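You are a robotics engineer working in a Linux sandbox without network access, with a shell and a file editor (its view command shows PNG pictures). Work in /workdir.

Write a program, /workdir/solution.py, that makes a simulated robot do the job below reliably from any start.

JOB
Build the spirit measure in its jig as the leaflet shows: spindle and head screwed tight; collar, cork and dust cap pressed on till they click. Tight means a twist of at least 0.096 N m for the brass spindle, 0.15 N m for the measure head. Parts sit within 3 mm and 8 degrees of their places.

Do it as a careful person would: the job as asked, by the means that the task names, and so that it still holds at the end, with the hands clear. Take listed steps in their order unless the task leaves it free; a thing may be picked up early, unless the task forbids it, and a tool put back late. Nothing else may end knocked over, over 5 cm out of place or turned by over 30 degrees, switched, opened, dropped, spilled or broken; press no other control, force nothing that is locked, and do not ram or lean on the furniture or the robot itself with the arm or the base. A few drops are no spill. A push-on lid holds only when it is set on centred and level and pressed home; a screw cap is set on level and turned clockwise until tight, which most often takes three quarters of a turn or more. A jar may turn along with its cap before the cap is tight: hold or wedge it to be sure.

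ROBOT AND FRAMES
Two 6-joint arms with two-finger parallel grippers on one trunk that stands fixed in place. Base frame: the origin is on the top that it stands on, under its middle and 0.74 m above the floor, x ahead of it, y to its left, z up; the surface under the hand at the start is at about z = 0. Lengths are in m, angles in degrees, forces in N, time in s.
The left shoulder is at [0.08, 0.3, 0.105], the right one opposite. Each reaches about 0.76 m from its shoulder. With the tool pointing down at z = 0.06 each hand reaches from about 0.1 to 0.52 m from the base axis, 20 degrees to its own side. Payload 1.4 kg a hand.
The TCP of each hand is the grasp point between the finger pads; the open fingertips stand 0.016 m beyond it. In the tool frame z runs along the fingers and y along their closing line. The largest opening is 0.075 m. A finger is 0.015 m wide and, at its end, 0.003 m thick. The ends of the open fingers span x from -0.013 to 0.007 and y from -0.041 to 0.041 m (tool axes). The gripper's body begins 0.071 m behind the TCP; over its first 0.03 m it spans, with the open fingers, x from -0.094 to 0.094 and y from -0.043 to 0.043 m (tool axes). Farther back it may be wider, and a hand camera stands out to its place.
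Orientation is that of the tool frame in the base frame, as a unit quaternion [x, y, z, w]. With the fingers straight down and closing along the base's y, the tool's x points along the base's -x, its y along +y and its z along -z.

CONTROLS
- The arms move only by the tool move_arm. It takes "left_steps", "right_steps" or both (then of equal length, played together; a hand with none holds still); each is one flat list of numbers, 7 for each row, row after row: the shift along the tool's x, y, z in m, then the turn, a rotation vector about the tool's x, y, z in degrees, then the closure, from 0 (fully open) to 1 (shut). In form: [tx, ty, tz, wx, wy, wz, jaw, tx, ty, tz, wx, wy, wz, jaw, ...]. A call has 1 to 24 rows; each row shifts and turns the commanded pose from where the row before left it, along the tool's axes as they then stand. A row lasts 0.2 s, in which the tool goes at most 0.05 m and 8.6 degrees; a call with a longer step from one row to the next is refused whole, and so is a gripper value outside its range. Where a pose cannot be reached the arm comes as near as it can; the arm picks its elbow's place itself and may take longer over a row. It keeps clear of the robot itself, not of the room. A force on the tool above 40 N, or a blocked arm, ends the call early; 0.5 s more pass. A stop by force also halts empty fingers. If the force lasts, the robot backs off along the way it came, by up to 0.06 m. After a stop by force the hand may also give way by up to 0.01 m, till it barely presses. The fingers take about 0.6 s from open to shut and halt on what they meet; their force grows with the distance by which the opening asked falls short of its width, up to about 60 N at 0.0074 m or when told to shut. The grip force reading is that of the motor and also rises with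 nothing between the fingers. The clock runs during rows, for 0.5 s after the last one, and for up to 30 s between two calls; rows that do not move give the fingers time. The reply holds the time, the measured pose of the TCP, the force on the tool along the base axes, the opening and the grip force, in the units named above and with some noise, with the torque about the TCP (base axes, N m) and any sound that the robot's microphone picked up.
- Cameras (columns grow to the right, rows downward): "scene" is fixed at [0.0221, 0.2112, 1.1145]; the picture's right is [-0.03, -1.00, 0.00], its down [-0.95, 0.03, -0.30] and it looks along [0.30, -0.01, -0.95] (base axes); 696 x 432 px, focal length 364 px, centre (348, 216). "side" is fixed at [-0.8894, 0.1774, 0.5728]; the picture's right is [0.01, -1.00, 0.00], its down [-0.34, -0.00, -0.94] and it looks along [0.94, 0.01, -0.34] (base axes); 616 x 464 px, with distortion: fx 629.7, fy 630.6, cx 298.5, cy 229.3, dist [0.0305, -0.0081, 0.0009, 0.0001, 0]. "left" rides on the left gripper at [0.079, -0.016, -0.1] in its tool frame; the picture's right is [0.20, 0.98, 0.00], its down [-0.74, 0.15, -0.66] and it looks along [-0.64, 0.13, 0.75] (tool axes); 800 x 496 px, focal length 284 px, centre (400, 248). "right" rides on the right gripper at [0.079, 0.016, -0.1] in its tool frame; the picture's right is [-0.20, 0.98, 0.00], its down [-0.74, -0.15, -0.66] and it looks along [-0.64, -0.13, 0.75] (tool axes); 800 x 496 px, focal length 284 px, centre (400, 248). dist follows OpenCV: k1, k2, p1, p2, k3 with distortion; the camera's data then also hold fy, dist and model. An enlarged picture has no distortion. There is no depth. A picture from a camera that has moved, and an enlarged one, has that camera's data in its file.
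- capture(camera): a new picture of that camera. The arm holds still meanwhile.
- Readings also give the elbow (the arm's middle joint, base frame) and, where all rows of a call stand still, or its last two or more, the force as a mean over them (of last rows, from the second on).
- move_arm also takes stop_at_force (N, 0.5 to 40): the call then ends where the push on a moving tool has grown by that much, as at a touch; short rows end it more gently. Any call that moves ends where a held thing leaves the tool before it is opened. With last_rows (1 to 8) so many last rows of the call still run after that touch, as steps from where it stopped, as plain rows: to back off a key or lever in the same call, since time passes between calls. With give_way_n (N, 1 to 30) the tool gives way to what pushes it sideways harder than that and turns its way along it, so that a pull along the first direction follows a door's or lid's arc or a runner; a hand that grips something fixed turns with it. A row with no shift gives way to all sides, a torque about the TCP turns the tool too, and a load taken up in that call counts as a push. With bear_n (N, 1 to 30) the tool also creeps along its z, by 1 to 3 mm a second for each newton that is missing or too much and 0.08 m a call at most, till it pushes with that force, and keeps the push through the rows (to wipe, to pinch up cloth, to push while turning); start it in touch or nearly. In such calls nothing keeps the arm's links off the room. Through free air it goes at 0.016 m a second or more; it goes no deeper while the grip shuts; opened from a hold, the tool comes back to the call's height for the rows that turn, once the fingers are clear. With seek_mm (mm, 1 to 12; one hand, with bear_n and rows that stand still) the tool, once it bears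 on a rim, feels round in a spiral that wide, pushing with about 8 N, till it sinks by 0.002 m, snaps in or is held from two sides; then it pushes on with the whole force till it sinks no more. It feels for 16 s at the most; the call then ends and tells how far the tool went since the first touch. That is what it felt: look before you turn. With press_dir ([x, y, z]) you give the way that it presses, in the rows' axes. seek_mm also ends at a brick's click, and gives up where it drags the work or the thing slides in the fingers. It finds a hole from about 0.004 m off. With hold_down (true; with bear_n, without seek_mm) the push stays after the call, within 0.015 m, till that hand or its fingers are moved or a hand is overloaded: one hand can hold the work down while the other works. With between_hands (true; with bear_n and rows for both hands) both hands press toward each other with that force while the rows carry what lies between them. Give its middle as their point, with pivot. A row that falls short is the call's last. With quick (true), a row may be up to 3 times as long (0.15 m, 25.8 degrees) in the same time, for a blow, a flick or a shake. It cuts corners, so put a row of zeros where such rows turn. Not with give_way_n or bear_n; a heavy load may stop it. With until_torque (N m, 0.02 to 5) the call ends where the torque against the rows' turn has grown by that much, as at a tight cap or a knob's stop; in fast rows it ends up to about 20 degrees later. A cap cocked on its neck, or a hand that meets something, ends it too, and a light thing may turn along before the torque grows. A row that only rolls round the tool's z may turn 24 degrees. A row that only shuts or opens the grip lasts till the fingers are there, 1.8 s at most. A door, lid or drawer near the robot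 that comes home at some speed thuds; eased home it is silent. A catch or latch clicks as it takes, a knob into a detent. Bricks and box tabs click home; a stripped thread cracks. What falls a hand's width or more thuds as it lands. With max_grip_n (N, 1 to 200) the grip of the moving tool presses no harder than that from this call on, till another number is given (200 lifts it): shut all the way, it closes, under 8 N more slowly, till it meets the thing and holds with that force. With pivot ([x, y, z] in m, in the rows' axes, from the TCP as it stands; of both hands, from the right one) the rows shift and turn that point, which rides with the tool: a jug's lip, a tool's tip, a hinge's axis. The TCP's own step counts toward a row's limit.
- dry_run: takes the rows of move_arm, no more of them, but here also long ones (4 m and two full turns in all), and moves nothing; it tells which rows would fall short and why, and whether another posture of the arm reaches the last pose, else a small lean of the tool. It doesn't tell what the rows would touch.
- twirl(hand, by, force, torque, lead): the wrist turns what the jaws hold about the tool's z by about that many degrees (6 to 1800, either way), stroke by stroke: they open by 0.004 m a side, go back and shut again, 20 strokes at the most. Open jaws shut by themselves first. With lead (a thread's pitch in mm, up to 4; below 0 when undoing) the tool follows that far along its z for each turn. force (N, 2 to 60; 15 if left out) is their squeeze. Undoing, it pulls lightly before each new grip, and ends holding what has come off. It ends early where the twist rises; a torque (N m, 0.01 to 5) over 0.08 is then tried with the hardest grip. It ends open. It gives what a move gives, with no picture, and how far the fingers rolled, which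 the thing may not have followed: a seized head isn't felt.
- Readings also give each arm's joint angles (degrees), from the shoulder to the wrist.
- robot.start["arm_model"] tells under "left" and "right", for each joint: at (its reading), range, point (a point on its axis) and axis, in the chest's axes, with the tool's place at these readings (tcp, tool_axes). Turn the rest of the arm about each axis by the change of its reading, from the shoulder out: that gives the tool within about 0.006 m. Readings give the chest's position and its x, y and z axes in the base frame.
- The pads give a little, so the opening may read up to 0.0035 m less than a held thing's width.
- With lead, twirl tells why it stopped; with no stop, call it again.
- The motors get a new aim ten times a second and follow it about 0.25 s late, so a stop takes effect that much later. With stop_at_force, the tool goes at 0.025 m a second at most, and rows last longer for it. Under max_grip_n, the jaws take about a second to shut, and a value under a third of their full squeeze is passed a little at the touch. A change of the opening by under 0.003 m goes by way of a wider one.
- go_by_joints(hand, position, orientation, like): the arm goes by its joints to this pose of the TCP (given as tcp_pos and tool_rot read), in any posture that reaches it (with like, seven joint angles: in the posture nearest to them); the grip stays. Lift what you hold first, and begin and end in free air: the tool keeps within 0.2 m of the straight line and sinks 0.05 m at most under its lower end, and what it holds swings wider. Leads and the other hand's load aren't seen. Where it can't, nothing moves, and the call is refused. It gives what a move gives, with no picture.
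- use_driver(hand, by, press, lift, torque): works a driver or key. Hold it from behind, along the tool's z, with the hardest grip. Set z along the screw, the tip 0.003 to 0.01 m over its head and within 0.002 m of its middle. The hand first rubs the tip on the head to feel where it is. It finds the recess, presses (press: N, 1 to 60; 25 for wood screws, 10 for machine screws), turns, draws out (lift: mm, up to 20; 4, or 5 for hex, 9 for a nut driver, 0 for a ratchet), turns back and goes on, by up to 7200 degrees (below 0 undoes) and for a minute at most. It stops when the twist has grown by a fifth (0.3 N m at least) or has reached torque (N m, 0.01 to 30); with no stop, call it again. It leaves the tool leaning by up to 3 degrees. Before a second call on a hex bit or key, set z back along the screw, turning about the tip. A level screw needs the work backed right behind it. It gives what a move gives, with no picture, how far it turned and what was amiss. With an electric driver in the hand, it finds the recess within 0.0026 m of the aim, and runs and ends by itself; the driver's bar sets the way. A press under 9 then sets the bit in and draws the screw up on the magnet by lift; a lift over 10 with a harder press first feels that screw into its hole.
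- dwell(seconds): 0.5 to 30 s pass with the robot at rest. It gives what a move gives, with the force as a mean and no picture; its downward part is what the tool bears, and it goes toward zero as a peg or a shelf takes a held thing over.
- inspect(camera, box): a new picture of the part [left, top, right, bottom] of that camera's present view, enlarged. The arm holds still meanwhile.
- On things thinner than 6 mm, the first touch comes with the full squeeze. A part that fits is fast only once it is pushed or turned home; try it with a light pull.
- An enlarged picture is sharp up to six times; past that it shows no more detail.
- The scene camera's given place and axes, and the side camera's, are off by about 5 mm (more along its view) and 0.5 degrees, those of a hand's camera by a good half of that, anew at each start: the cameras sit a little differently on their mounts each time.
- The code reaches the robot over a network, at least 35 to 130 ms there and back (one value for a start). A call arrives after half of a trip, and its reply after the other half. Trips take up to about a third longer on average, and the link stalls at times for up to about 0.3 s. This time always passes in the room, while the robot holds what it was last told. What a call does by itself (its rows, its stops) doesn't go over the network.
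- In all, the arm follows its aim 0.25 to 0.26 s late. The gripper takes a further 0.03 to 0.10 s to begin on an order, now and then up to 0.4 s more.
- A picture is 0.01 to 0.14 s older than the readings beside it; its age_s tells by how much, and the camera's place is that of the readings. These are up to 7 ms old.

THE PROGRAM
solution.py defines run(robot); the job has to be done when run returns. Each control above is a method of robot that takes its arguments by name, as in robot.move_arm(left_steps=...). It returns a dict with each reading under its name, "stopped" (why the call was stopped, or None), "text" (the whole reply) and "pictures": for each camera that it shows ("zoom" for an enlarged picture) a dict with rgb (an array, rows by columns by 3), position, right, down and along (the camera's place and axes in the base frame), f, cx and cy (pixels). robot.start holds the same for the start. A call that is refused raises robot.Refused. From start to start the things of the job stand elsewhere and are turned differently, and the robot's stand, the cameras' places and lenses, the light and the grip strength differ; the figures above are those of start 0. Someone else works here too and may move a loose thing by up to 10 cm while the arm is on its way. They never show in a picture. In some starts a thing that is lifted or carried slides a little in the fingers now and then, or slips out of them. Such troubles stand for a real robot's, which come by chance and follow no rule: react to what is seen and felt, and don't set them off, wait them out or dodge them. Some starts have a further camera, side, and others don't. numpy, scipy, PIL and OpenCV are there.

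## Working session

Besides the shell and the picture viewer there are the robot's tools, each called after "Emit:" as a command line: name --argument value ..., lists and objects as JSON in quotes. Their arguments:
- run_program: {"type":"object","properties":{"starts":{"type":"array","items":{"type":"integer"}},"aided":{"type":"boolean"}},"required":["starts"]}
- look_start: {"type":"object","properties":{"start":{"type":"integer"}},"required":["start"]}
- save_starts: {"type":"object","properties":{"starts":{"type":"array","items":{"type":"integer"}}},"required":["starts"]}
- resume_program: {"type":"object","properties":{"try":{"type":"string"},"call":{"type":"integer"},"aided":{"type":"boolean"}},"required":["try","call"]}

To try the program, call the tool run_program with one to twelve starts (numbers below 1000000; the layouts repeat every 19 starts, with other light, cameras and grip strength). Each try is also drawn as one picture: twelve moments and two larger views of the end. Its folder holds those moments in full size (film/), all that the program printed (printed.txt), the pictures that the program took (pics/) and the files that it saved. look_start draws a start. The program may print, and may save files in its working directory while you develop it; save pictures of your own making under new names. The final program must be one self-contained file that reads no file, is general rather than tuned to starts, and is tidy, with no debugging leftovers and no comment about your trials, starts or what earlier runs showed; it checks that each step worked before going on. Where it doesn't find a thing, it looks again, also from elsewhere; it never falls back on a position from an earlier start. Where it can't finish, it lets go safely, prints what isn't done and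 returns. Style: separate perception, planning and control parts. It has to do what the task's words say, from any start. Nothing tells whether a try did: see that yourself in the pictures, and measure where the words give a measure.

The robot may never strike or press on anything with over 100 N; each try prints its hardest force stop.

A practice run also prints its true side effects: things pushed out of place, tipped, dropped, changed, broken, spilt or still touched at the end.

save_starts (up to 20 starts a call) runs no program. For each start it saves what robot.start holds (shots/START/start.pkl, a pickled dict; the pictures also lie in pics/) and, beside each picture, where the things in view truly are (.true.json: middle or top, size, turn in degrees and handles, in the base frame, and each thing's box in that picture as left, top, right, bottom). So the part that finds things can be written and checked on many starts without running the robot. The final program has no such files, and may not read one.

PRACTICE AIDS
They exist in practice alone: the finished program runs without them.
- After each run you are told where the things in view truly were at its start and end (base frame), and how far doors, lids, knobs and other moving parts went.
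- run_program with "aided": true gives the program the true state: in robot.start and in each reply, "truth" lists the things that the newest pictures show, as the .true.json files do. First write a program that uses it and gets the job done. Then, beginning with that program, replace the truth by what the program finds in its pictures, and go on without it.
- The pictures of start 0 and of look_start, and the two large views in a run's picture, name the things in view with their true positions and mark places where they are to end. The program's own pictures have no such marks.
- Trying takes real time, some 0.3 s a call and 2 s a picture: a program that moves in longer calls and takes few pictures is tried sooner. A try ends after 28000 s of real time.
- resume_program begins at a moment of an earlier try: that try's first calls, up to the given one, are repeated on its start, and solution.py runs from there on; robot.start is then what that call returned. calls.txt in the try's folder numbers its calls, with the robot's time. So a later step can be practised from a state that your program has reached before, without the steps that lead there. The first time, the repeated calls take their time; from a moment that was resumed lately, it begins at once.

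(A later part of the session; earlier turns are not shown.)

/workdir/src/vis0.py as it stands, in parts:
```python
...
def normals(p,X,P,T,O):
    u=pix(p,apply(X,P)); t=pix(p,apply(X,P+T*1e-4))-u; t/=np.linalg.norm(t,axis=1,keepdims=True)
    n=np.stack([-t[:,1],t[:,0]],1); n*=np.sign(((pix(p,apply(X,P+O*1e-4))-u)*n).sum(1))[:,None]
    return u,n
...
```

```bash
cd /workdir; cat src/kin.py; cat src/vis0.py
```

```text
import numpy as np, cv2, pickle, time
from scipy.spatial.transform import Rotation as Rot
np.set_printoptions(precision=2,suppress=True,linewidth=200)
SIDE={'left':1.0,'right':-1.0}
UPPER=0.264; FORE=np.array([0.06*-1,0,0.245]); WRIST=0.0736; TIP=np.array([0.044,0,0.1667])
def rx(a): c,s=np.cos(a),np.sin(a); return np.array([[1,0,0],[0,c,-s],[0,s,c]])
def ry(a): c,s=np.cos(a),np.sin(a); return np.array([[c,0,s],[0,1,0],[-s,0,c]])
def rz(a): c,s=np.cos(a),np.sin(a); return np.array([[c,-s,0],[s,c,0],[0,0,1]])
def frame(R,p):
    T=np.eye(4); T[:3,:3]=R; T[:3,3]=p; return T
def joints_of(hand,r):
    q=np.radians(r[hand+'_joint angles']); s=SIDE[hand]
    return np.array([-s*q[0],q[1],q[3],q[4],-s*(q[5]-np.pi/2),-s*q[6]])
def pose_of(hand,r):
    return frame(Rot.from_quat(r[hand+'_tool_rot']).as_matrix(),r[hand+'_tcp_pos'])
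def fk(hand,a,WRIST=WRIST,TIP=TIP):
    R=rz(a[0]); p=np.array([0.06,0.3*SIDE[hand],0.105])+R@[0.02,0,0]
    R=R@ry(a[1]); p=p+R@[0,0,UPPER]
    R=R@ry(a[2]); p=p+R@FORE
    R=R@ry(a[3]); p=p+R@[0,0,WRIST]
    R=R@rx(a[4])@rz(a[5])
    return frame(R,p+R@TIP)
def ik(hand,T):
    R=T[:3,:3]; w=T[:3,3]-R@TIP-[0.06,0.3*SIDE[hand],0.105]
    yaw=np.arctan2(w[1],w[0]); M=rz(-yaw)@R
    pitch=np.arctan2(M[0,2],M[2,2])%(2*np.pi); wy=-np.arcsin(M[1,2]); roll=np.arctan2(M[1,0],M[1,1])
    x=np.hypot(w[0],w[1])-0.02-WRIST*np.sin(pitch); z=w[2]-WRIST*np.cos(pitch)
    L=np.linalg.norm(FORE); c=(x*x+z*z-UPPER**2-L*L)/(2*UPPER*L)
    if abs(c)>1: return None
    b=np.arccos(c); sh=np.arctan2(x,z)-np.arctan2(L*np.sin(b),UPPER+L*c)
    el=b+np.arctan2(0.06,0.245)
    return np.array([yaw,sh,el,pitch-sh-el,wy,roll])
def tool_rot(az,tilt):
    return rz(np.radians(az))@ry(np.pi-np.radians(tilt))
def project(p,P):
    d=np.asarray(P)-p['position']; z=d@p['along']
    return np.stack([p['cx']+p['f']*(d@p['right'])/z,p['cy']+p['f']*(d@p['down'])/z],-1)
class Arm:
    def __init__(s,robot,hand):
        s.robot,s.hand=robot,hand; s.r=robot.start; s.cmd=pose_of(hand,s.r); s.jaw=0.0; s.log=[]
    def play(s,poses,**k):
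        rows=[];T=s.cmd
        for P in poses:
            D=np.linalg.inv(T)@P; T=P
            rows+= list(D[:3,3])+list(Rot.from_matrix(D[:3,:3]).as_rotvec(degrees=True))+[s.jaw]
        s.r=s.robot.move_arm(**{s.hand+'_steps':[float(x) for x in rows]},**k); s.cmd=T
        s.log.append(dict(cmd=T,path=poses,r={k:v for k,v in s.r.items() if k not in('pictures','truth')}))
        if s.r['stopped']: print('STOP',s.r['stopped'])
        return s.r
    def line(s,A,B,step=0.04,turn=8):
        w=Rot.from_matrix(A[:3,:3].T@B[:3,:3]).as_rotvec()
        n=max(1,int(np.ceil(max(np.linalg.norm(B[:3,3]-A[:3,3])/step,np.degrees(np.linalg.norm(w))/turn))))
        return [frame(A[:3,:3]@Rot.from_rotvec(w*k/n).as_matrix(),A[:3,3]+(B[:3,3]-A[:3,3])*k/n) for k in range(1,n+1)]
    def go(s,T,still=1,**k):
        P=s.line(s.cmd,T,**k)+[T]*still
        for i in range(0,len(P),24): s.play(P[i:i+24])
    def zoom(s,P,k):
        T=pose_of(s.hand,s.r); sg=-SIDE[s.hand]
        cam=dict(position=T[:3,3]+T[:3,:3]@[0.079,0.016*sg,-0.1],right=T[:3,:3]@[-.2*sg,.98,0],down=T[:3,:3]@[-.74,-.15*sg,-.66],along=T[:3,:3]@[-.64,-.13*sg,.75],f=284,cx=400,cy=248)
        u=project(cam,P); w,h=400/k,248/k
        u=np.clip(u,[w,h],[800-w,496-h])
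        r=s.robot.inspect(camera=s.hand,box=[int(u[0]-w),int(u[1]-h),int(u[0]+w),int(u[1]+h)])
        s.log.append(dict(pic=r['pictures']['zoom'],r={k:v for k,v in r.items() if k not in('pictures','truth')},last=s.r['text'],cmd=s.cmd))
        return r['pictures']['zoom']
def inv(T):
    R=T[:3,:3].T; return frame(R,-R@T[:3,3])
def apply(T,P): return np.asarray(P)@T[:3,:3].T+T[:3,3]
def cam_pose(p):
    U,_,V=np.linalg.svd(np.stack([p['right'],p['down'],p['along']],1)); return frame(U@V,p['position'])
def pix(p,C): return C[...,:2]/C[...,2:]*p['f']+[p['cx'],p['cy']]
def twist(x): return frame(Rot.from_rotvec(x[3:]).as_matrix(),x[:3])
JIG=dict(hx=.065,hy=.040,h=.0063,rho=.0026,bx=.0553,by=.03015,br=.0052,bh=.0086,pr=.004,p0=.021,p1=.029)
def jig_edges(eye,g=JIG):
    P=[];T=[];O=[]
    def seg(a,b,o,n):
        for t in (np.arange(n)+.5)/n: P.append(a+(b-a)*t); T.append((b-a)/np.linalg.norm(b-a)); O.append(o)
    up=np.array([0,0,1.])
    for o,d,half in (([1,0,0],g['hx'],g['hy']),([-1,0,0],g['hx'],g['hy']),([0,1,0],g['hy'],g['hx']),([0,-1,0],g['hy'],g['hx'])):
        o=np.array(o,float); t=np.cross(up,o); near=eye@o>d
        c=o*(d-g['rho'])+up*(g['rho'] if near else g['h']-g['rho'])
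        n=np.cross(t,eye-c); n/=np.linalg.norm(n); n*=np.sign(n@o)
        c=c+n*g['rho']; seg(c-t*(half-.003),c+t*(half-.003),n,int(half*800))
    for sx in(-1,1):
        for sy in(-1,1):
            c=np.array([sx*g['bx'],sy*g['by'],0])
            for k in range(6):
                a=np.radians(60*k); o=np.array([np.cos(a),np.sin(a),0]); t=np.cross(up,o)
                m=c+o*g['br']*.866; near=(eye-m)@o>0
                m=m+up*(g['h'] if near else g['bh'])
                seg(m-t*g['br']*.35,m+t*g['br']*.35,-o,3)
    t=np.cross(up,eye); t/=np.linalg.norm(t)
    for s in(-1,1): seg(s*t*g['pr']+up*(g['p0']+.001),s*t*g['pr']+up*(g['p1']-.002),-s*t,6)
    return np.array(P),np.array(T),np.array(O)
def normals(p,X,P,T,O):
    u=pix(p,apply(X,P)); t=pix(p,apply(X,P+T*1e-4))-u; t/=np.linalg.norm(t,axis=1,keepdims=True)
    n=np.stack([-t[:,1],t[:,0]],1); n*=np.sign(((pix(p,apply(X,P+O*1e-4))-u)*n).sum(1))[:,None]
    return u,n
def profiles(img,u,n,s):
    q=(u[:,None]+n[:,None]*s[None,:,None]-0.5).astype(np.float32)
    return cv2.remap(img,q[...,0],q[...,1],cv2.INTER_LINEAR,borderMode=cv2.BORDER_CONSTANT,borderValue=(np.nan,)*4)
def jacobian(p,X,P,n):
    C=apply(X,P); z=C[:,2]
    g=np.stack([n[:,0]/z,n[:,1]/z,-(n*C[:,:2]).sum(1)/z**2],1)*p['f']@X[:3,:3]
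    return np.hstack([g,np.cross(P,g)])
def fit_jig(p,X,g=JIG,reaches=(50,25,12,6,4,3),ret=False):
    rgb=p['rgb'].astype(np.float32)
    blue=cv2.GaussianBlur(rgb[...,2]-rgb[...,0],(0,0),1.0)
    ratio=cv2.GaussianBlur((rgb[...,2]-rgb[...,0])/(rgb[...,2]+rgb[...,0]+10),(0,0),1.0)
    for it,L in enumerate(reaches):
        P,T,O=jig_edges(inv(X)[:3,3],g)
        if L>12: k=P[:,2]<g['h']+1e-4; k&=(abs(P[:,0])>g['hx']-.002)|(abs(P[:,1])>g['hy']-.002); P,T,O=P[k],T[k],O[k]
        u,n=normals(p,X,P,T,O); s=np.arange(-L-3,L+3.1,.5)
        a=profiles(blue,u,n,s); b=profiles(ratio,u,n,s)
        d=np.nan_to_num(a[:,4:-8]-a[:,8:-4]); e=np.nan_to_num(b[:,:-12]-b[:,12:]); ins=np.nan_to_num(b[:,:-12])
        sc=d*(e>.15)*(ins>.2); k=np.clip(sc.argmax(1),1,sc.shape[1]-2); i=np.arange(len(k))
        y0,y1,y2=d[i,k-1],d[i,k],d[i,k+1]; ok=(sc[i,k]>4)&(y1>=y0)&(y1>=y2)
        r=s[6:-6][k]+.25*(y0-y2)/np.minimum(y0-2*y1+y2,-1e-6)
        J=jacobian(p,X,P,n); x=np.zeros(6)
        for c in (L,L/2,L/4,L/6,L/6):
            w=ok/(1+((r-J@x)/c)**2)**2
            x=np.linalg.solve(J.T@(J*w[:,None])+np.diag([1e3]*3+[30]*3),J.T@(w*r))
        res=r-J@x; good=ok&(abs(res)<1.5)
        if ret and it==len(reaches)-1: return X@twist(x),good,u+n*r[:,None],n,res
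        X=X@twist(x)
    return X,good.mean(),np.sqrt((res[good]**2).mean())
```

```bash
cd /workdir; cat tmp/fing2.py; cat tmp/cal2.py; cat tmp/exp4.py
```

```text
exec(open('src/kin.py').read()); exec(open('src/vis0.py').read())
from scipy.optimize import least_squares
L=pickle.load(open('runs/008_start4/log.pkl','rb'))
O_=[e for e in L if e['tag']=='own']
G=dict(xe=5,zt=12,t0=1.5,k=31,t1=7.5,t2=25,wx=12,fx=55,fy=1.0,y0=0)
def finger_edges(eye,w,g):
    P=[];T=[];O=[]
    def seg(a,b,o,n,lo=.1,hi=.9):
        a=np.array(a)/1000;b=np.array(b)/1000
        for t in np.linspace(lo,hi,n): P.append(a+(b-a)*t); T.append((b-a)/np.linalg.norm(b-a)); O.append(o)
    xe,zt=g['xe'],g['zt']
    for s in(-1,1):
        h=w*500+g['y0']
        seg([xe,s*(h+g['t0']),zt],[xe,s*(h+g['t1']),zt-g['k']],[0,s,0],14)
        seg([xe,s*(h+g['t1']),zt-g['k']],[xe,s*(h+g['t2']),zt-72],[0,s,0],14,.1,.6)
        if h-s*eye[1]*1000>8:
            seg([xe-g['wx'],s*h,zt],[xe-g['fx'],s*(h+g['fy']),zt-45],[0,-s,0],14,.08,.8)
            seg([xe,s*h,zt],[xe-g['wx'],s*h,zt],[0,-s,0],5,.25,.75)
        seg([xe,s*h,zt],[xe,s*(h+g['t0']),zt],[0,0,1],2,.35,.65)
    return np.array(P),np.array(T),np.array(O,float)
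def meas(p,X,w,g,L):
    img=cv2.GaussianBlur(p['rgb'].astype(np.float32).mean(2),(0,0),1.0)
    P,T,O=finger_edges(inv(X)[:3,3],w,g); u,n=normals(p,X,P,T,O); s=np.arange(-L-1,L+1.1,.5)
    a=profiles(img,u,n,s); d=np.nan_to_num(a[:,4:]-a[:,:-4]); k=np.clip(d.argmax(1),1,d.shape[1]-2); i=np.arange(len(k))
    y0,y1,y2=d[i,k-1],d[i,k],d[i,k+1]; ok=(y1>15)&(y1>=y0)&(y1>=y2)
    return u+n*(s[2:-2][k]+.25*(y0-y2)/np.minimum(y0-2*y1+y2,-1e-6))[:,None],n,ok
if __name__=='__main__':
    M=np.mean([inv(pose_of('right',e['r']))@cam_pose(e['pic']) for e in O_],0); M=cam_pose(dict(position=M[:3,3],right=M[:3,0],down=M[:3,1],along=M[:3,2]))
    keys=['t0','k','t1','t2','wx','fx','fy','y0']; g=dict(G); X0=inv(M); x=np.zeros(6); ws=[.075,.0559,.0378,.0188,0]
    for Lr in (25,15,8,4,3,3):
        X=X0@twist(x); eye=inv(X)[:3,3]
        obs=[meas(e['pic'],X,w,g,Lr) for e,w in zip(O_,ws)]
        def res(v):
            gg={**g,**dict(zip(keys,v[6:]))}; X=X0@twist(v[:6]/1000); o=[]
            for e,w,(uo,n,ok) in zip(O_,ws,obs): o.append(((pix(e['pic'],apply(X,finger_edges(eye,w,gg)[0]))-uo)*n).sum(1)[ok])
            return np.concatenate(o+[v[3:6]/2,(v[6:]-[G[k] for k in keys])/4])
        o=least_squares(res,np.r_[x*1000,[g[k] for k in keys]],loss='cauchy',f_scale=max(.5,Lr/6)); x=o.x[:6]/1000; g.update(zip(keys,o.x[6:]))
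        print(Lr,x*1000,{k:round(float(v),2) for k,v in g.items()},np.median(abs(o.fun)),len(o.fun))
    ims=[]
    for e,w in list(zip(O_,ws))[::2]:
        im=e['pic']['rgb'].copy(); X=X0@twist(x)
        for q in pix(e['pic'],apply(X,finger_edges(eye,w,g)[0])): cv2.circle(im,tuple(int(v) for v in q),1,(255,0,0),-1)
        ims.append(im[::-1,::-1][:,100:700])
    cv2.imwrite('tmp/a.png',np.hstack(ims)[...,::-1])
    for h in SIDE:
        R=[]
        for s in range(38):
            d=pickle.load(open(f'shots/{s}/start.pkl','rb')); p=d['pictures'][h]; X0=inv(cam_pose(p))@pose_of(h,d); x=np.zeros(3)
            for Lr in (14,7,3,2):
                X=X0@twist(np.r_[x,0,0,0]); uo,n,ok=meas(p,X,.075,g,Lr); P=finger_edges(inv(X)[:3,3],.075,g)[0]
                o=least_squares(lambda v:np.r_[((pix(p,apply(X0,P+v/1000))-uo)*n).sum(1)[ok],v/10],x*1000,loss='cauchy',f_scale=max(.3,Lr/6)); x=o.x/1000
            if (abs(o.fun)<.5).sum()>70: R.append(x*1000)
        R=np.array(R); print(h,len(R),R.mean(0),R.std(0))
exec(open('src/kin.py').read()); exec(open('src/vis0.py').read())
from scipy.optimize import least_squares
D,Xs=pickle.load(open('tmp/cal1.pkl','rb'))
def nominal_mount(hand):
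    sg=-SIDE[hand]
    return cam_pose(dict(position=[0.079,0.016*sg,-0.1],right=[-.2*sg,.98,0],down=[-.74,-.15*sg,-.66],along=[-.64,-.13*sg,.75]))
def chain(hand,a):
    R=rz(a[0]); p=np.array([0.06,0.3*SIDE[hand],0.105]); pts=[p]; ax=[R[:,2]]; p=p+R@[0.02,0,0]; Rs=[R]
    R=R@ry(a[1]); pts.append(p); ax.append(R[:,1]); Rs.append(R); p=p+R@[0,0,UPPER]
    R=R@ry(a[2]); pts.append(p); ax.append(R[:,1]); Rs.append(R); p=p+R@FORE
    R=R@ry(a[3]); pts.append(p); ax.append(R[:,1]); Rs.append(R); p=p+R@[0,0,WRIST]
    R=R@rx(a[4]); pts.append(p); ax.append(R[:,0]); Rs.append(R)
    R=R@rz(a[5]); pts.append(p); ax.append(R[:,2]); Rs.append(R)
    return np.array(pts),np.array(ax),Rs
MASS=[0,1.24,.85,.46,.35,.9]; COM=np.array([[0,0,0],[0,0,.13],[-.055,0,.12],[-.02,0,.06],[0,0,0],[0.01,0,.08]])
def grav(hand,a):
    pts,ax,Rs=chain(hand,a); c=[pts[i]+Rs[i]@COM[i] for i in range(6)]
    return np.array([sum(ax[j]@np.cross(c[i]-pts[j],[0,0,-9.81*MASS[i]]) for i in range(j,6)) for j in range(6)])
if __name__=='__main__':
  for s0 in (4,23,42):
    S=[(a,p,X) for (s,a,p),X in zip(D,Xs) if s==s0]
    M=np.mean([inv(fk('right',joints_of('right',a['r'])))@cam_pose(p) for a,p,X in S],0); M=cam_pose(dict(position=M[:3,3],right=M[:3,0],down=M[:3,1],along=M[:3,2]))
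    Q=[ik('right',cam_pose(p)@inv(M)) for a,p,X in S]
    G=[grav('right',q) for q in Q]; Sg=[np.sign(ik('right',a['cmd'])-q) for (a,p,X),q in zip(S,Q)]
    for name,use in (('offs',0),('+grav',1),('+back',2)):
        def res(x):
            J=frame(rz(np.pi/2+x[2]),[0.316+x[0],-0.052+x[1],0]); out=[]
            for (a,p,X),q,g,sg in zip(S,Q,G,Sg):
                qq=q+x[3:9]+(use>0)*x[15:21]*g+(use>1)*x[21:27]*sg
                E=inv(J)@fk('right',qq)@twist(x[9:15])@M@X
                out+=list(E[:3,3]*1000)+list(Rot.from_matrix(E[:3,:3]).as_rotvec(degrees=True)*2)
            return np.concatenate([out,x[:2]/.003*.3,[x[2]/.005*.3],x[3:9]/.05*.3,x[9:12]/.003*.3,x[12:15]/.01*.3,x[15:]/.05*.3])
        o=least_squares(res,np.zeros(27)); x=o.x; r=o.fun[:6*len(S)].reshape(-1,6)
        print(s0,name,'rms',r.std(0)/[1,1,1,2,2,2],'jig',x[:2]*1000,'off',np.degrees(x[3:9]),'mount',x[9:12]*1000,np.degrees(x[12:15]))
        if use: print('     comp',np.degrees(x[15:21]),'back',np.degrees(x[21:27]))
  print(np.array(G))
def run(robot):
    A=Arm(robot,'right'); B=Arm(robot,'left'); out=[]
    def pic(X,P,k,tag):
        X.zoom(P,k); out.append(dict(tag=tag,pic=X.log[-1]['pic'],hand=X.hand,r={k:v for k,v in robot.dwell(seconds=.5).items() if k not in('pictures','truth')}))
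    B.go(frame(tool_rot(-50,35),[0.22,0.08,0.12]))
    A.go(frame(tool_rot(40,10),[0.30,-0.10,0.11]))
    J=np.array([0.316,-0.052,0.01])
    for daz,jaw in ((0,0),(0,1),(-90,0),(-90,1),(-45,.5),(45,.5)):
        A.jaw=jaw; A.go(frame(tool_rot(40+daz,0),[0.30,-0.09,0.10]),still=4)
        p=pose_of('right',A.r)[:3,3]
        pic(B,p+[0,0,.02],2.2,'obs'); pic(B,J,2.5,'obsjig'); pic(A,J,1.5,'ownjig')
    for jaw in (0,.25,.5,.75,1):
        A.jaw=jaw; A.go(frame(tool_rot(0,0),[0.25,-0.25,0.12]),still=4)
        pic(A,pose_of('right',A.r)[:3,3],2.5,'own')
        print(jaw,A.r['right_gripper_width'],A.r['right_finger_force'])
    pickle.dump(out,open('log.pkl','wb'))
```

```bash
cd /workdir; sed -i 's/if h-s\*eye\[1\]\*1000>8:/if w*500-s*np.sign(eye[1])*16>8:/' tmp/fing2.py; rm -f tmp/a.png; time python tmp/fing2.py
```

```text
25 [ 1.85  0.76 -4.09  3.63 -2.01  8.12] {'xe': 5.0, 'zt': 12.0, 't0': 3.14, 'k': 26.18, 't1': 7.46, 't2': 26.57, 'wx': 12.83, 'fx': 57.14, 'fy': 2.78, 'y0': -0.74} 1.2433459449683375 396
15 [ 1.06  0.59 -2.57  1.72 -0.65  5.23] {'xe': 5.0, 'zt': 12.0, 't0': 2.96, 'k': 26.84, 't1': 7.53, 't2': 26.36, 'wx': 13.08, 'fx': 53.72, 'fy': 2.15, 'y0': -0.3} 0.6965582909410559 380
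8 [ 0.35  0.49 -1.56 -0.31 -0.47  4.03] {'xe': 5.0, 'zt': 12.0, 't0': 2.94, 'k': 27.24, 't1': 7.68, 't2': 26.27, 'wx': 13.21, 'fx': 52.16, 'fy': 1.75, 'y0': 0.02} 0.2627015225301572 370
4 [ 0.13  0.45 -1.42 -0.95 -0.34  3.49] {'xe': 5.0, 'zt': 12.0, 't0': 3.05, 'k': 27.1, 't1': 7.78, 't2': 26.38, 'wx': 13.39, 'fx': 51.78, 'fy': 1.74, 'y0': 0.05} 0.10773193391468591 316
3 [ 0.12  0.45 -1.42 -0.97 -0.33  3.52] {'xe': 5.0, 'zt': 12.0, 't0': 3.04, 'k': 27.09, 't1': 7.76, 't2': 26.38, 'wx': 13.55, 'fx': 51.61, 'fy': 1.71, 'y0': 0.06} 0.10304958732674718 315
3 [ 0.12  0.45 -1.42 -0.97 -0.36  3.53] {'xe': 5.0, 'zt': 12.0, 't0': 3.03, 'k': 27.1, 't1': 7.75, 't2': 26.36, 'wx': 13.59, 'fx': 51.58, 'fy': 1.69, 'y0': 0.07} 0.10256360302311252 316
left 28 [ 1.73 -0.04  2.16] [2.33 1.94 2.62]
right 23 [ 0.7  -0.32  1.84] [2.16 1.83 1.72]
real	0m6.428s
user	0m5.979s
sys	0m0.287s
```

View /workdir/tmp/a.png

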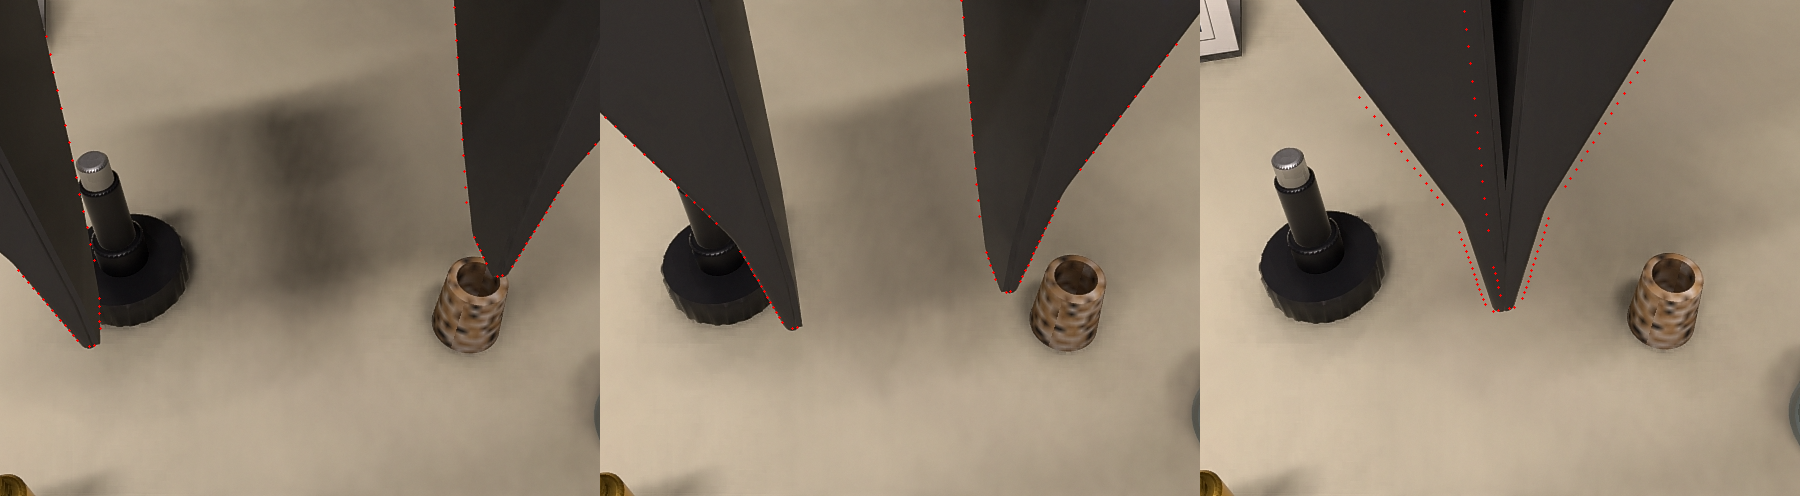

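```bash
cd /workdir; cat > tmp/lay2.py <<'E'
exec(open('src/kin.py').read())
import json,glob,collections
S=collections.defaultdict(set); LAY={}
for s in range(38):
    d={}
    for f in glob.glob(f'shots/{s}/pics/*.true.json'):
        j=json.load(open(f)); j=j if isinstance(j,list) else j.get('things',j)
        for t in j: d[t['name']]=t
    for n,t in d.items(): S[n].add(tuple(t['size']))
    LAY.setdefault(s%19,{}).update(d)
for n,v in S.items(): print(n,list(v)[:4],len(v))
print(LAY[4]['push bar'] if 'push bar' in LAY[4] else LAY[4].keys())
pickle.dump(LAY,open('tmp/layouts.pkl','wb'))
for k,d in LAY.items():
    names=[n for n in d if n not in('leaflet','seal rest') and d[n]['centre'][2]>-0.01]
    P=np.array([d[n]['centre'][:2] for n in names]); D=np.linalg.norm(P[:,None]-P,axis=2)+np.eye(len(P))
    r=np.minimum(np.hypot(P[:,0]-.06,P[:,1]-.3),np.hypot(P[:,0]-.06,P[:,1]+.3))
    print(k,len(names),'mind',np.sort(D.min(1))[:5]*1000,'far',[(names[i],round(r[i],2)) for i in np.argsort(-r)[:3]],'near',round(r.min(),2),'x',P[:,0].min(),P[:,0].max(),'y',P[:,1].min(),P[:,1].max())
E
python tmp/lay2.py; cat tmp/v1.py; cat tmp/exp2.py | head -60
```

```text
push bar [(0.092, 0.024, 0.049)] 1
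return spring [(0.019, 0.019, 0.018)] 1
chrome housing [(0.048, 0.048, 0.021)] 1
red seal [(0.04, 0.04, 0.005)] 1
sight tube [(0.04, 0.04, 0.034)] 1
green seal [(0.04, 0.04, 0.005)] 1
brass spindle [(0.018, 0.018, 0.053)] 1
measure head [(0.044, 0.044, 0.062)] 1
copper collar [(0.038, 0.038, 0.012)] 1
tapered cork [(0.024, 0.024, 0.028)] 1
dust cap [(0.016, 0.016, 0.014)] 1
seal rest [(0.15, 0.06, 0.012)] 1
leaflet [(0.42, 0.193, 0.265)] 1
{'name': 'push bar', 'centre': [0.432, 0.032, 0.025], 'size': [0.092, 0.024, 0.049], 'yaw': -139.0, 'tilt': 0, 'foot_top_z': [0.0, 0.049], 'box': [0, 48, 109, 153]}
0 11 mind [73.54 73.54 87.69 87.69 93.86] far [('chrome housing', np.float64(0.66)), ('return spring', np.float64(0.61)), ('green seal', np.float64(0.61))] near 0.17 x 0.077 0.685 y -0.006 0.509
1 11 mind [48.17 48.17 73.54 73.54 73.76] far [('measure head', np.float64(0.49)), ('copper collar', np.float64(0.45)), ('sight tube', np.float64(0.4))] near 0.18 x 0.018 0.525 y -0.337 -0.062
2 11 mind [ 70.52  70.52  73.39  73.39 102.88] far [('sight tube', np.float64(0.58)), ('dust cap', np.float64(0.54)), ('copper collar', np.float64(0.51))] near 0.19 x 0.056 0.633 y -0.408 0.124
3 11 mind [73.08 73.08 75.69 75.69 76.4 ] far [('tapered cork', np.float64(0.46)), ('return spring', np.float64(0.43)), ('chrome housing', np.float64(0.42))] near 0.13 x 0.172 0.501 y -0.539 0.237
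4 11 mind [48.85 48.85 67.62 67.62 74.67] far [('push bar', np.float64(0.46)), ('copper collar', np.float64(0.39)), ('measure head', np.float64(0.31))] near 0.19 x 0.204 0.432 y -0.356 0.321
5 11 mind [69.35 69.35 74.06 74.06 79.38] far [('dust cap', np.float64(0.39)), ('push bar', np.float64(0.39)), ('chrome housing', np.float64(0.36))] near 0.11 x 0.104 0.4 y -0.588 0.149
6 11 mind [60.44 60.44 70.24 70.24 74.04] far [('measure head', np.float64(0.51)), ('dust cap', np.float64(0.49)), ('sight tube', np.float64(0.45))] near 0.17 x 0.016 0.574 y -0.308 0.139
7 11 mind [73.41 73.41 84.17 84.17 85.09] far [('dust cap', np.float64(0.58)), ('tapered cork', np.float64(0.49)), ('sight tube', np.float64(0.48))] near 0.19 x 0.155 0.63 y -0.562 0.099
8 11 mind [64.2  64.2  74.03 74.03 85.07] far [('push bar', np.float64(0.46)), ('return spring', np.float64(0.42)), ('red seal', np.float64(0.38))] near 0.16 x 0.187 0.434 y -0.456 0.225
9 11 mind [73.66 73.66 81.01 81.01 85.8 ] far [('copper collar', np.float64(0.44)), ('sight tube', np.float64(0.42)), ('brass spindle', np.float64(0.38))] near 0.14 x 0.1 0.479 y -0.364 0.181
10 11 mind [ 61.2   61.2   74.06 113.27 113.27] far [('brass spindle', np.float64(0.43)), ('sight tube', np.float64(0.4)), ('return spring', np.float64(0.37))] near 0.17 x 0.147 0.464 y -0.406 0.226
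11 11 mind [62.03 62.03 63.6  63.6  73.88] far [('chrome housing', np.float64(0.58)), ('dust cap', np.float64(0.52)), ('push bar', np.float64(0.51))] near 0.2 x 0.122 0.585 y 0.028 0.535
12 11 mind [49.4  49.4  60.44 65.46 65.46] far [('sight tube', np.float64(0.49)), ('push bar', np.float64(0.44)), ('brass spindle', np.float64(0.43))] near 0.23 x 0.107 0.545 y -0.375 0.063
13 11 mind [74.06 74.06 83.1  83.1  94.53] far [('red seal', np.float64(0.43)), ('green seal', np.float64(0.39)), ('brass spindle', np.float64(0.37))] near 0.13 x 0.134 0.424 y -0.404 0.29
14 11 mind [ 75.01  75.01  98.79  98.79 106.96] far [('brass spindle', np.float64(0.68)), ('green seal', np.float64(0.59)), ('red seal', np.float64(0.54))] near 0.13 x 0.12 0.731 y -0.02 0.406
15 11 mind [51.16 51.16 74.17 74.17 86.01] far [('measure head', np.float64(0.73)), ('copper collar', np.float64(0.67)), ('dust cap', np.float64(0.62))] near 0.16 x 0.03 0.78 y -0.159 0.145
16 11 mind [60.22 60.22 73.82 73.82 93.43] far [('chrome housing', np.float64(0.45)), ('green seal', np.float64(0.44)), ('red seal', np.float64(0.38))] near 0.19 x 0.164 0.465 y -0.098 0.632
17 11 mind [ 74.63  74.63 113.85 113.85 115.74] far [('chrome housing', np.float64(0.65)), ('return spring', np.float64(0.56)), ('green seal', np.float64(0.54))] near 0.19 x 0.161 0.705 y -0.13 0.595
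18 11 mind [59.06 59.06 62.37 62.37 73.35] far [('return spring', np.float64(0.5)), ('chrome housing', np.float64(0.49)), ('sight tube', np.float64(0.45))] near 0.25 x 0.215 0.545 y -0.141 0.531
exec(open('src/kin.py').read())
A,B,S,tr=pickle.load(open('runs/006_start4/log.pkl','rb'))
def virt(p,P,half=0.035,n=330):
    a=P-p['position']; d=np.linalg.norm(a); a/=d
    r=np.cross(a,[0,0,1]); r/=np.linalg.norm(r); dn=np.cross(a,r)
    f=n/2/half*d
    K=np.array([[p['f'],0,p['cx']],[0,p['f'],p['cy']],[0,0,1]]); Kv=np.array([[f,0,n/2],[0,f,n/2],[0,0,1]])
    H=K@np.stack([p['right'],p['down'],p['along']])@np.stack([r,dn,a],1)@np.linalg.inv(Kv)
    return cv2.warpPerspective(p['rgb'],H,(n,n),flags=cv2.INTER_CUBIC|cv2.WARP_INVERSE_MAP)
ims=[]
for e in A+B:
    if e.get('name') in tr:
        im=virt(e['pic'],tr[e['name']],0.045); cv2.putText(im,e['name'],(3,12),0,.4,(0,0,255)); ims.append(im)
while len(ims)%5: ims.append(ims[0]*0)
cv2.imwrite('tmp/a.png',np.vstack([np.hstack(ims[i:i+5]) for i in range(0,len(ims),5)])[...,::-1])
def run(robot):
    tr={t['name']:np.array(t['centre']) for t in robot.start['truth']}
    A=Arm(robot,'right'); B=Arm(robot,'left')
    J=np.array([0.316,-0.052,0.01])
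    def shots(A,names):
        A.robot.dwell(seconds=1)
        for n in names:
            if n=='jig': A.zoom(J,2.5); A.log[-1]['name']=n; continue
            p=A.zoom(tr[n],3); 
            A.zoom(tr[n],5.9) if 0 else None
            A.log[-1]['name']=n
    def wide(A):
        r=robot.capture(camera=A.hand); A.log.append(dict(pic=r['pictures'][A.hand],name='wide'))
    A.go(frame(tool_rot(10,10),[0.33,-0.28,0.15]))
    for az,tilt,p,names in [(44,20,[0.27,-0.10,0.085],['jig','dust cap','return spring','copper collar','push bar']),
                         (30,30,[0.29,-0.21,0.10],['jig','brass spindle','measure head']),
                         (40,35,[0.37,-0.02,0.09],['jig','push bar','copper collar']),
                         (0,20,[0.25,-0.33,0.10],['jig','sight tube','tapered cork','measure head']),
                         (-30,0,[0.25,-0.35,0.08],['sight tube','tapered cork']),
                         (0,20,[0.33,-0.28,0.12],[])]:
        A.go(frame(tool_rot(az,tilt),p)); wide(A); shots(A,names)
    B.go(frame(tool_rot(0,10),[0.33,0.3,0.13]))
    for az,tilt,p,names in [(0,0,[0.27,0.32,0.06],['chrome housing']),(0,25,[0.25,0.32,0.07],['chrome housing']),(-30,15,[0.27,0.17,0.08],['jig','red seal','green seal'])]:
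        B.go(frame(tool_rot(az,tilt),p)); wide(B); shots(B,names)
    sc=robot.start['pictures']['scene']; B.go(frame(tool_rot(40,10),[0.33,0.5,0.13])); A.go(frame(tool_rot(-40,10),[0.3,-0.55,0.13]))
    S=[]
    for n,P in list(tr.items())+[('jig',J)]:
        if n in('leaflet','seal rest'): continue
        u=project(sc,P); r=robot.inspect(camera='scene',box=[int(u[0]-58),int(u[1]-36),int(u[0]+58),int(u[1]+36)])
        S.append(dict(pic=r['pictures']['zoom'],name=n))
    pickle.dump((A.log,B.log,S,tr),open('log.pkl','wb'))
```

```bash
cd /workdir; mkdir -p sol; cat > sol/a_base.py <<'E'
"""Builds the spirit measure in its jig.

The file has four parts: what is known of the things and the robot, perception, planning and
control. Lengths are in metres and angles in radians unless a name or a comment says otherwise.
"""
import cv2
import numpy as np
from scipy.optimize import least_squares, linear_sum_assignment
from scipy.spatial.transform import Rotation

MM = 1e-3
DEG = np.pi / 180
UP = np.array([0.0, 0.0, 1.0])


class Failure(Exception):
    """A step that did not work."""


# ======================================================================================
# Geometry
# ======================================================================================

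def rot_x(a):
    c, s = np.cos(a), np.sin(a)
    return np.array([[1, 0, 0], [0, c, -s], [0, s, c]])


def rot_y(a):
    c, s = np.cos(a), np.sin(a)
    return np.array([[c, 0, s], [0, 1, 0], [-s, 0, c]])


def rot_z(a):
    c, s = np.cos(a), np.sin(a)
    return np.array([[c, -s, 0], [s, c, 0], [0, 0, 1]])


def frame(rotation=None, position=(0, 0, 0)):
    pose = np.eye(4)
    if rotation is not None:
        pose[:3, :3] = rotation
    pose[:3, 3] = position
    return pose


def upright(position, yaw=0.0):
    return frame(rot_z(yaw), position)


def inverse(pose):
    back = pose[:3, :3].T
    return frame(back, -back @ pose[:3, 3])


def apply(pose, points):
    return np.asarray(points) @ pose[:3, :3].T + pose[:3, 3]


def shifted(pose, shift):
    return frame(pose[:3, :3], pose[:3, 3] + shift)


def twist(x):
    """The pose made of a shift x[:3] and a rotation vector x[3:]."""
    return frame(cv2.Rodrigues(np.array(x[3:6], float))[0], x[:3])


def untwist(pose):
    return np.r_[pose[:3, 3], Rotation.from_matrix(pose[:3, :3]).as_rotvec()]


def unit(v):
    return v / np.maximum(np.linalg.norm(v, axis=-1, keepdims=True), 1e-12)


def wrap(angle, period=2 * np.pi):
    return (angle + period / 2) % period - period / 2


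def yaw_of(pose):
    return np.arctan2(pose[1, 0], pose[0, 0])


def lean_of(pose):
    """The angle between a pose's z and the vertical."""
    return np.arccos(np.clip(pose[2, 2], -1, 1))

E
cat > sol/b_shapes.py <<'E'

class Shape:
    """A solid of revolution about z with an optional cross bar along x.

    The profile lists (radius, height, material of the face that follows) in mm, from the middle
    of the foot outward, up and back in. The bar is (half length, half width, bottom, top) in mm.
    """
    CELL = 0.1 * MM

    def __init__(self, profile, bar=None):
        self.corners = np.array([p[:2] for p in profile], float) * MM
        self.materials = [p[2] for p in profile]
        self.bar = None if bar is None else np.array(bar, float) * MM
        self.radius, self.height = self.corners.max(0)
        self.extent = self.radius if bar is None else self.bar[0]
        along = unit(np.roll(self.corners, -1, 0) - self.corners)
        self.normals = np.stack([along[:, 1], -along[:, 0]], 1)
        cells = np.round(self.corners / self.CELL).astype(np.int32) + [0, 4]
        solid = np.zeros((cells[:, 1].max() + 5, cells[:, 0].max() + 5), np.uint8)
        cv2.fillPoly(solid, [cells], 1)
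        self.core = cv2.erode(solid, np.ones((5, 5), np.uint8)) > 0

    def contains(self, points):
        rows = np.clip(points[..., 2] / self.CELL + 4.5, 0, self.core.shape[0] - 1).astype(int)
        radii = np.hypot(points[..., 0], points[..., 1]) / self.CELL + 0.5
        inside = self.core[rows, np.minimum(radii, self.core.shape[1] - 1).astype(int)]
        if self.bar is not None:
            half_length, half_width, bottom, top = self.bar + np.array([-1, -1, 1, -1]) * 0.2 * MM
            inside |= ((abs(points[..., 0]) < half_length) & (abs(points[..., 1]) < half_width)
                       & (points[..., 2] > bottom) & (points[..., 2] < top))
        return inside

    def outline(self, eye, spacing=1.0 * MM):
        """Points of the contours seen from the eye, with their tangents and outward directions."""
        pieces = self._rims(eye, spacing) + self._limbs(eye, spacing)
        if self.bar is not None:
            pieces += self._bar_edges(eye, spacing)
        return [np.vstack(column) for column in zip(*pieces)]

    def _rims(self, eye, spacing):
        pieces = []
        for i, (r, z) in enumerate(self.corners):
            before, after = self.normals[i - 1], self.normals[i]
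            if r < 1 * MM:
                continue
            phi = np.linspace(0, 2 * np.pi, int(2 * np.pi * r / spacing), endpoint=False)
            out = np.stack([np.cos(phi), np.sin(phi), 0 * phi], 1)
            points = out * r + UP * z
            facing = [((out * n[0] + UP * n[1]) * unit(eye - points)).sum(1) for n in (before, after)]
            convex = before[0] * after[1] - before[1] * after[0] > 0.01
            keep = convex & (facing[0] * facing[1] < 0)
            if self.materials[i - 1] != self.materials[i]:
                keep |= (facing[0] > 0.1) & (facing[1] > 0.1)
            mean = before + after
            pieces.append((points[keep], np.cross(UP, out)[keep], (out * mean[0] + UP * mean[1])[keep]))
        return pieces

    def _limbs(self, eye, spacing):
        pieces = []
        for a, b, (nr, nz) in zip(self.corners, np.roll(self.corners, -1, 0), self.normals):
            count = int(np.linalg.norm(b - a) / spacing)
            if nr < 0.8 or count < 2:
                continue
            cosine = (a[0] - nz * (eye[2] - a[1]) / nr) / max(np.hypot(eye[0], eye[1]), 1e-6)
            if abs(cosine) >= 1:
                continue
            for side in (-1, 1):
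                phi = np.arctan2(eye[1], eye[0]) + side * np.arccos(cosine)
                out = np.array([np.cos(phi), np.sin(phi), 0])
                pieces.append(segment(out * a[0] + UP * a[1], out * b[0] + UP * b[1], out, count))
        return pieces

    def _bar_edges(self, eye, spacing):
        half_length, half_width, bottom, top = self.bar
        return box_edges(eye, np.array([0, 0, (bottom + top) / 2]),
                         np.array([half_length, half_width, (top - bottom) / 2]), 1.5 * spacing)


def segment(a, b, outward, count):
    """Evenly spread outline points between a and b."""
    t = (np.arange(count)[:, None] + 0.5) / count
    return a + (b - a) * t, np.tile(unit(b - a), (count, 1)), np.tile(outward, (count, 1))


def box_edges(eye, middle, half, spacing):
    pieces, axes = [], np.eye(3)
    for k, i, j in ((0, 1, 2), (1, 2, 0), (2, 0, 1)):
        for si, sj in ((1, 1), (1, -1), (-1, 1), (-1, -1)):
            edge = middle + si * half[i] * axes[i] + sj * half[j] * axes[j]
            if si * (eye - edge)[i] * sj * (eye - edge)[j] < 0:
                reach = (half[k] - 1 * MM) * axes[k]
                pieces.append(segment(edge - reach, edge + reach, si * axes[i] + sj * axes[j],
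                                      max(1, int(2 * half[k] / spacing))))
    return pieces

E
cat > tmp/dims.py <<'E'
exec(open('sol/a_base.py').read()); exec(open('sol/b_shapes.py').read())
import pickle
np.set_printoptions(precision=2,suppress=True,linewidth=200)
A,B,S,tr=pickle.load(open('runs/006_start4/log.pkl','rb'))
E=[e for e in A+B if e.get('name') in tr]
def virt(p,P,half=0.035,n=330):
    a=P-p['position']; d=np.linalg.norm(a); a/=d
    r=np.cross(a,[0,0,1]); r/=np.linalg.norm(r); dn=np.cross(a,r)
    f=n/2/half*d
    K=np.array([[p['f'],0,p['cx']],[0,p['f'],p['cy']],[0,0,1]]); Kv=np.array([[f,0,n/2],[0,f,n/2],[0,0,1]])
    H=K@np.stack([p['right'],p['down'],p['along']])@np.stack([r,dn,a],1)@np.linalg.inv(Kv)
    return cv2.warpPerspective(p['rgb'],H,(n,n),flags=cv2.INTER_CUBIC|cv2.WARP_INVERSE_MAP)
if __name__=='__main__':
  ims=[]
  for i,e in enumerate(E):
    im=virt(e['pic'],tr[e['name']],0.045); cv2.putText(im,f"{i} "+e['name'],(3,12),0,.4,(0,0,255)); ims.append(im)
    print(i,e['name'],np.linalg.norm(e['pic']['position']-tr[e['name']]),e['pic']['f'])
  while len(ims)%5: ims.append(ims[0]*0)
  cv2.imwrite('tmp/a.png',np.vstack([np.hstack(ims[i:i+5]) for i in range(0,len(ims),5)])[...,::-1])
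E
rm -f tmp/a.png; python tmp/dims.py
```

```text
0 dust cap 0.19663964503629477 851.0
1 return spring 0.19557696694651955 851.0
2 copper collar 0.2715281753336106 848.7
3 push bar 0.3472715796030536 851.0
4 brass spindle 0.17167463411931305 851.0
5 measure head 0.21658487943529203 848.7
6 push bar 0.23642973586247562 848.7
7 copper collar 0.18268502949065094 848.7
8 sight tube 0.18363599864950225 853.8
9 tapered cork 0.21395602351885304 851.0
10 measure head 0.2682129377938357 851.0
11 sight tube 0.18104046508999033 848.7
12 tapered cork 0.19771709587185424 851.0
13 chrome housing 0.1660644152128926 848.7
14 chrome housing 0.1730523620179742 851.0
15 red seal 0.18234881408991943 851.0
16 green seal 0.1692734178777046 848.7
```

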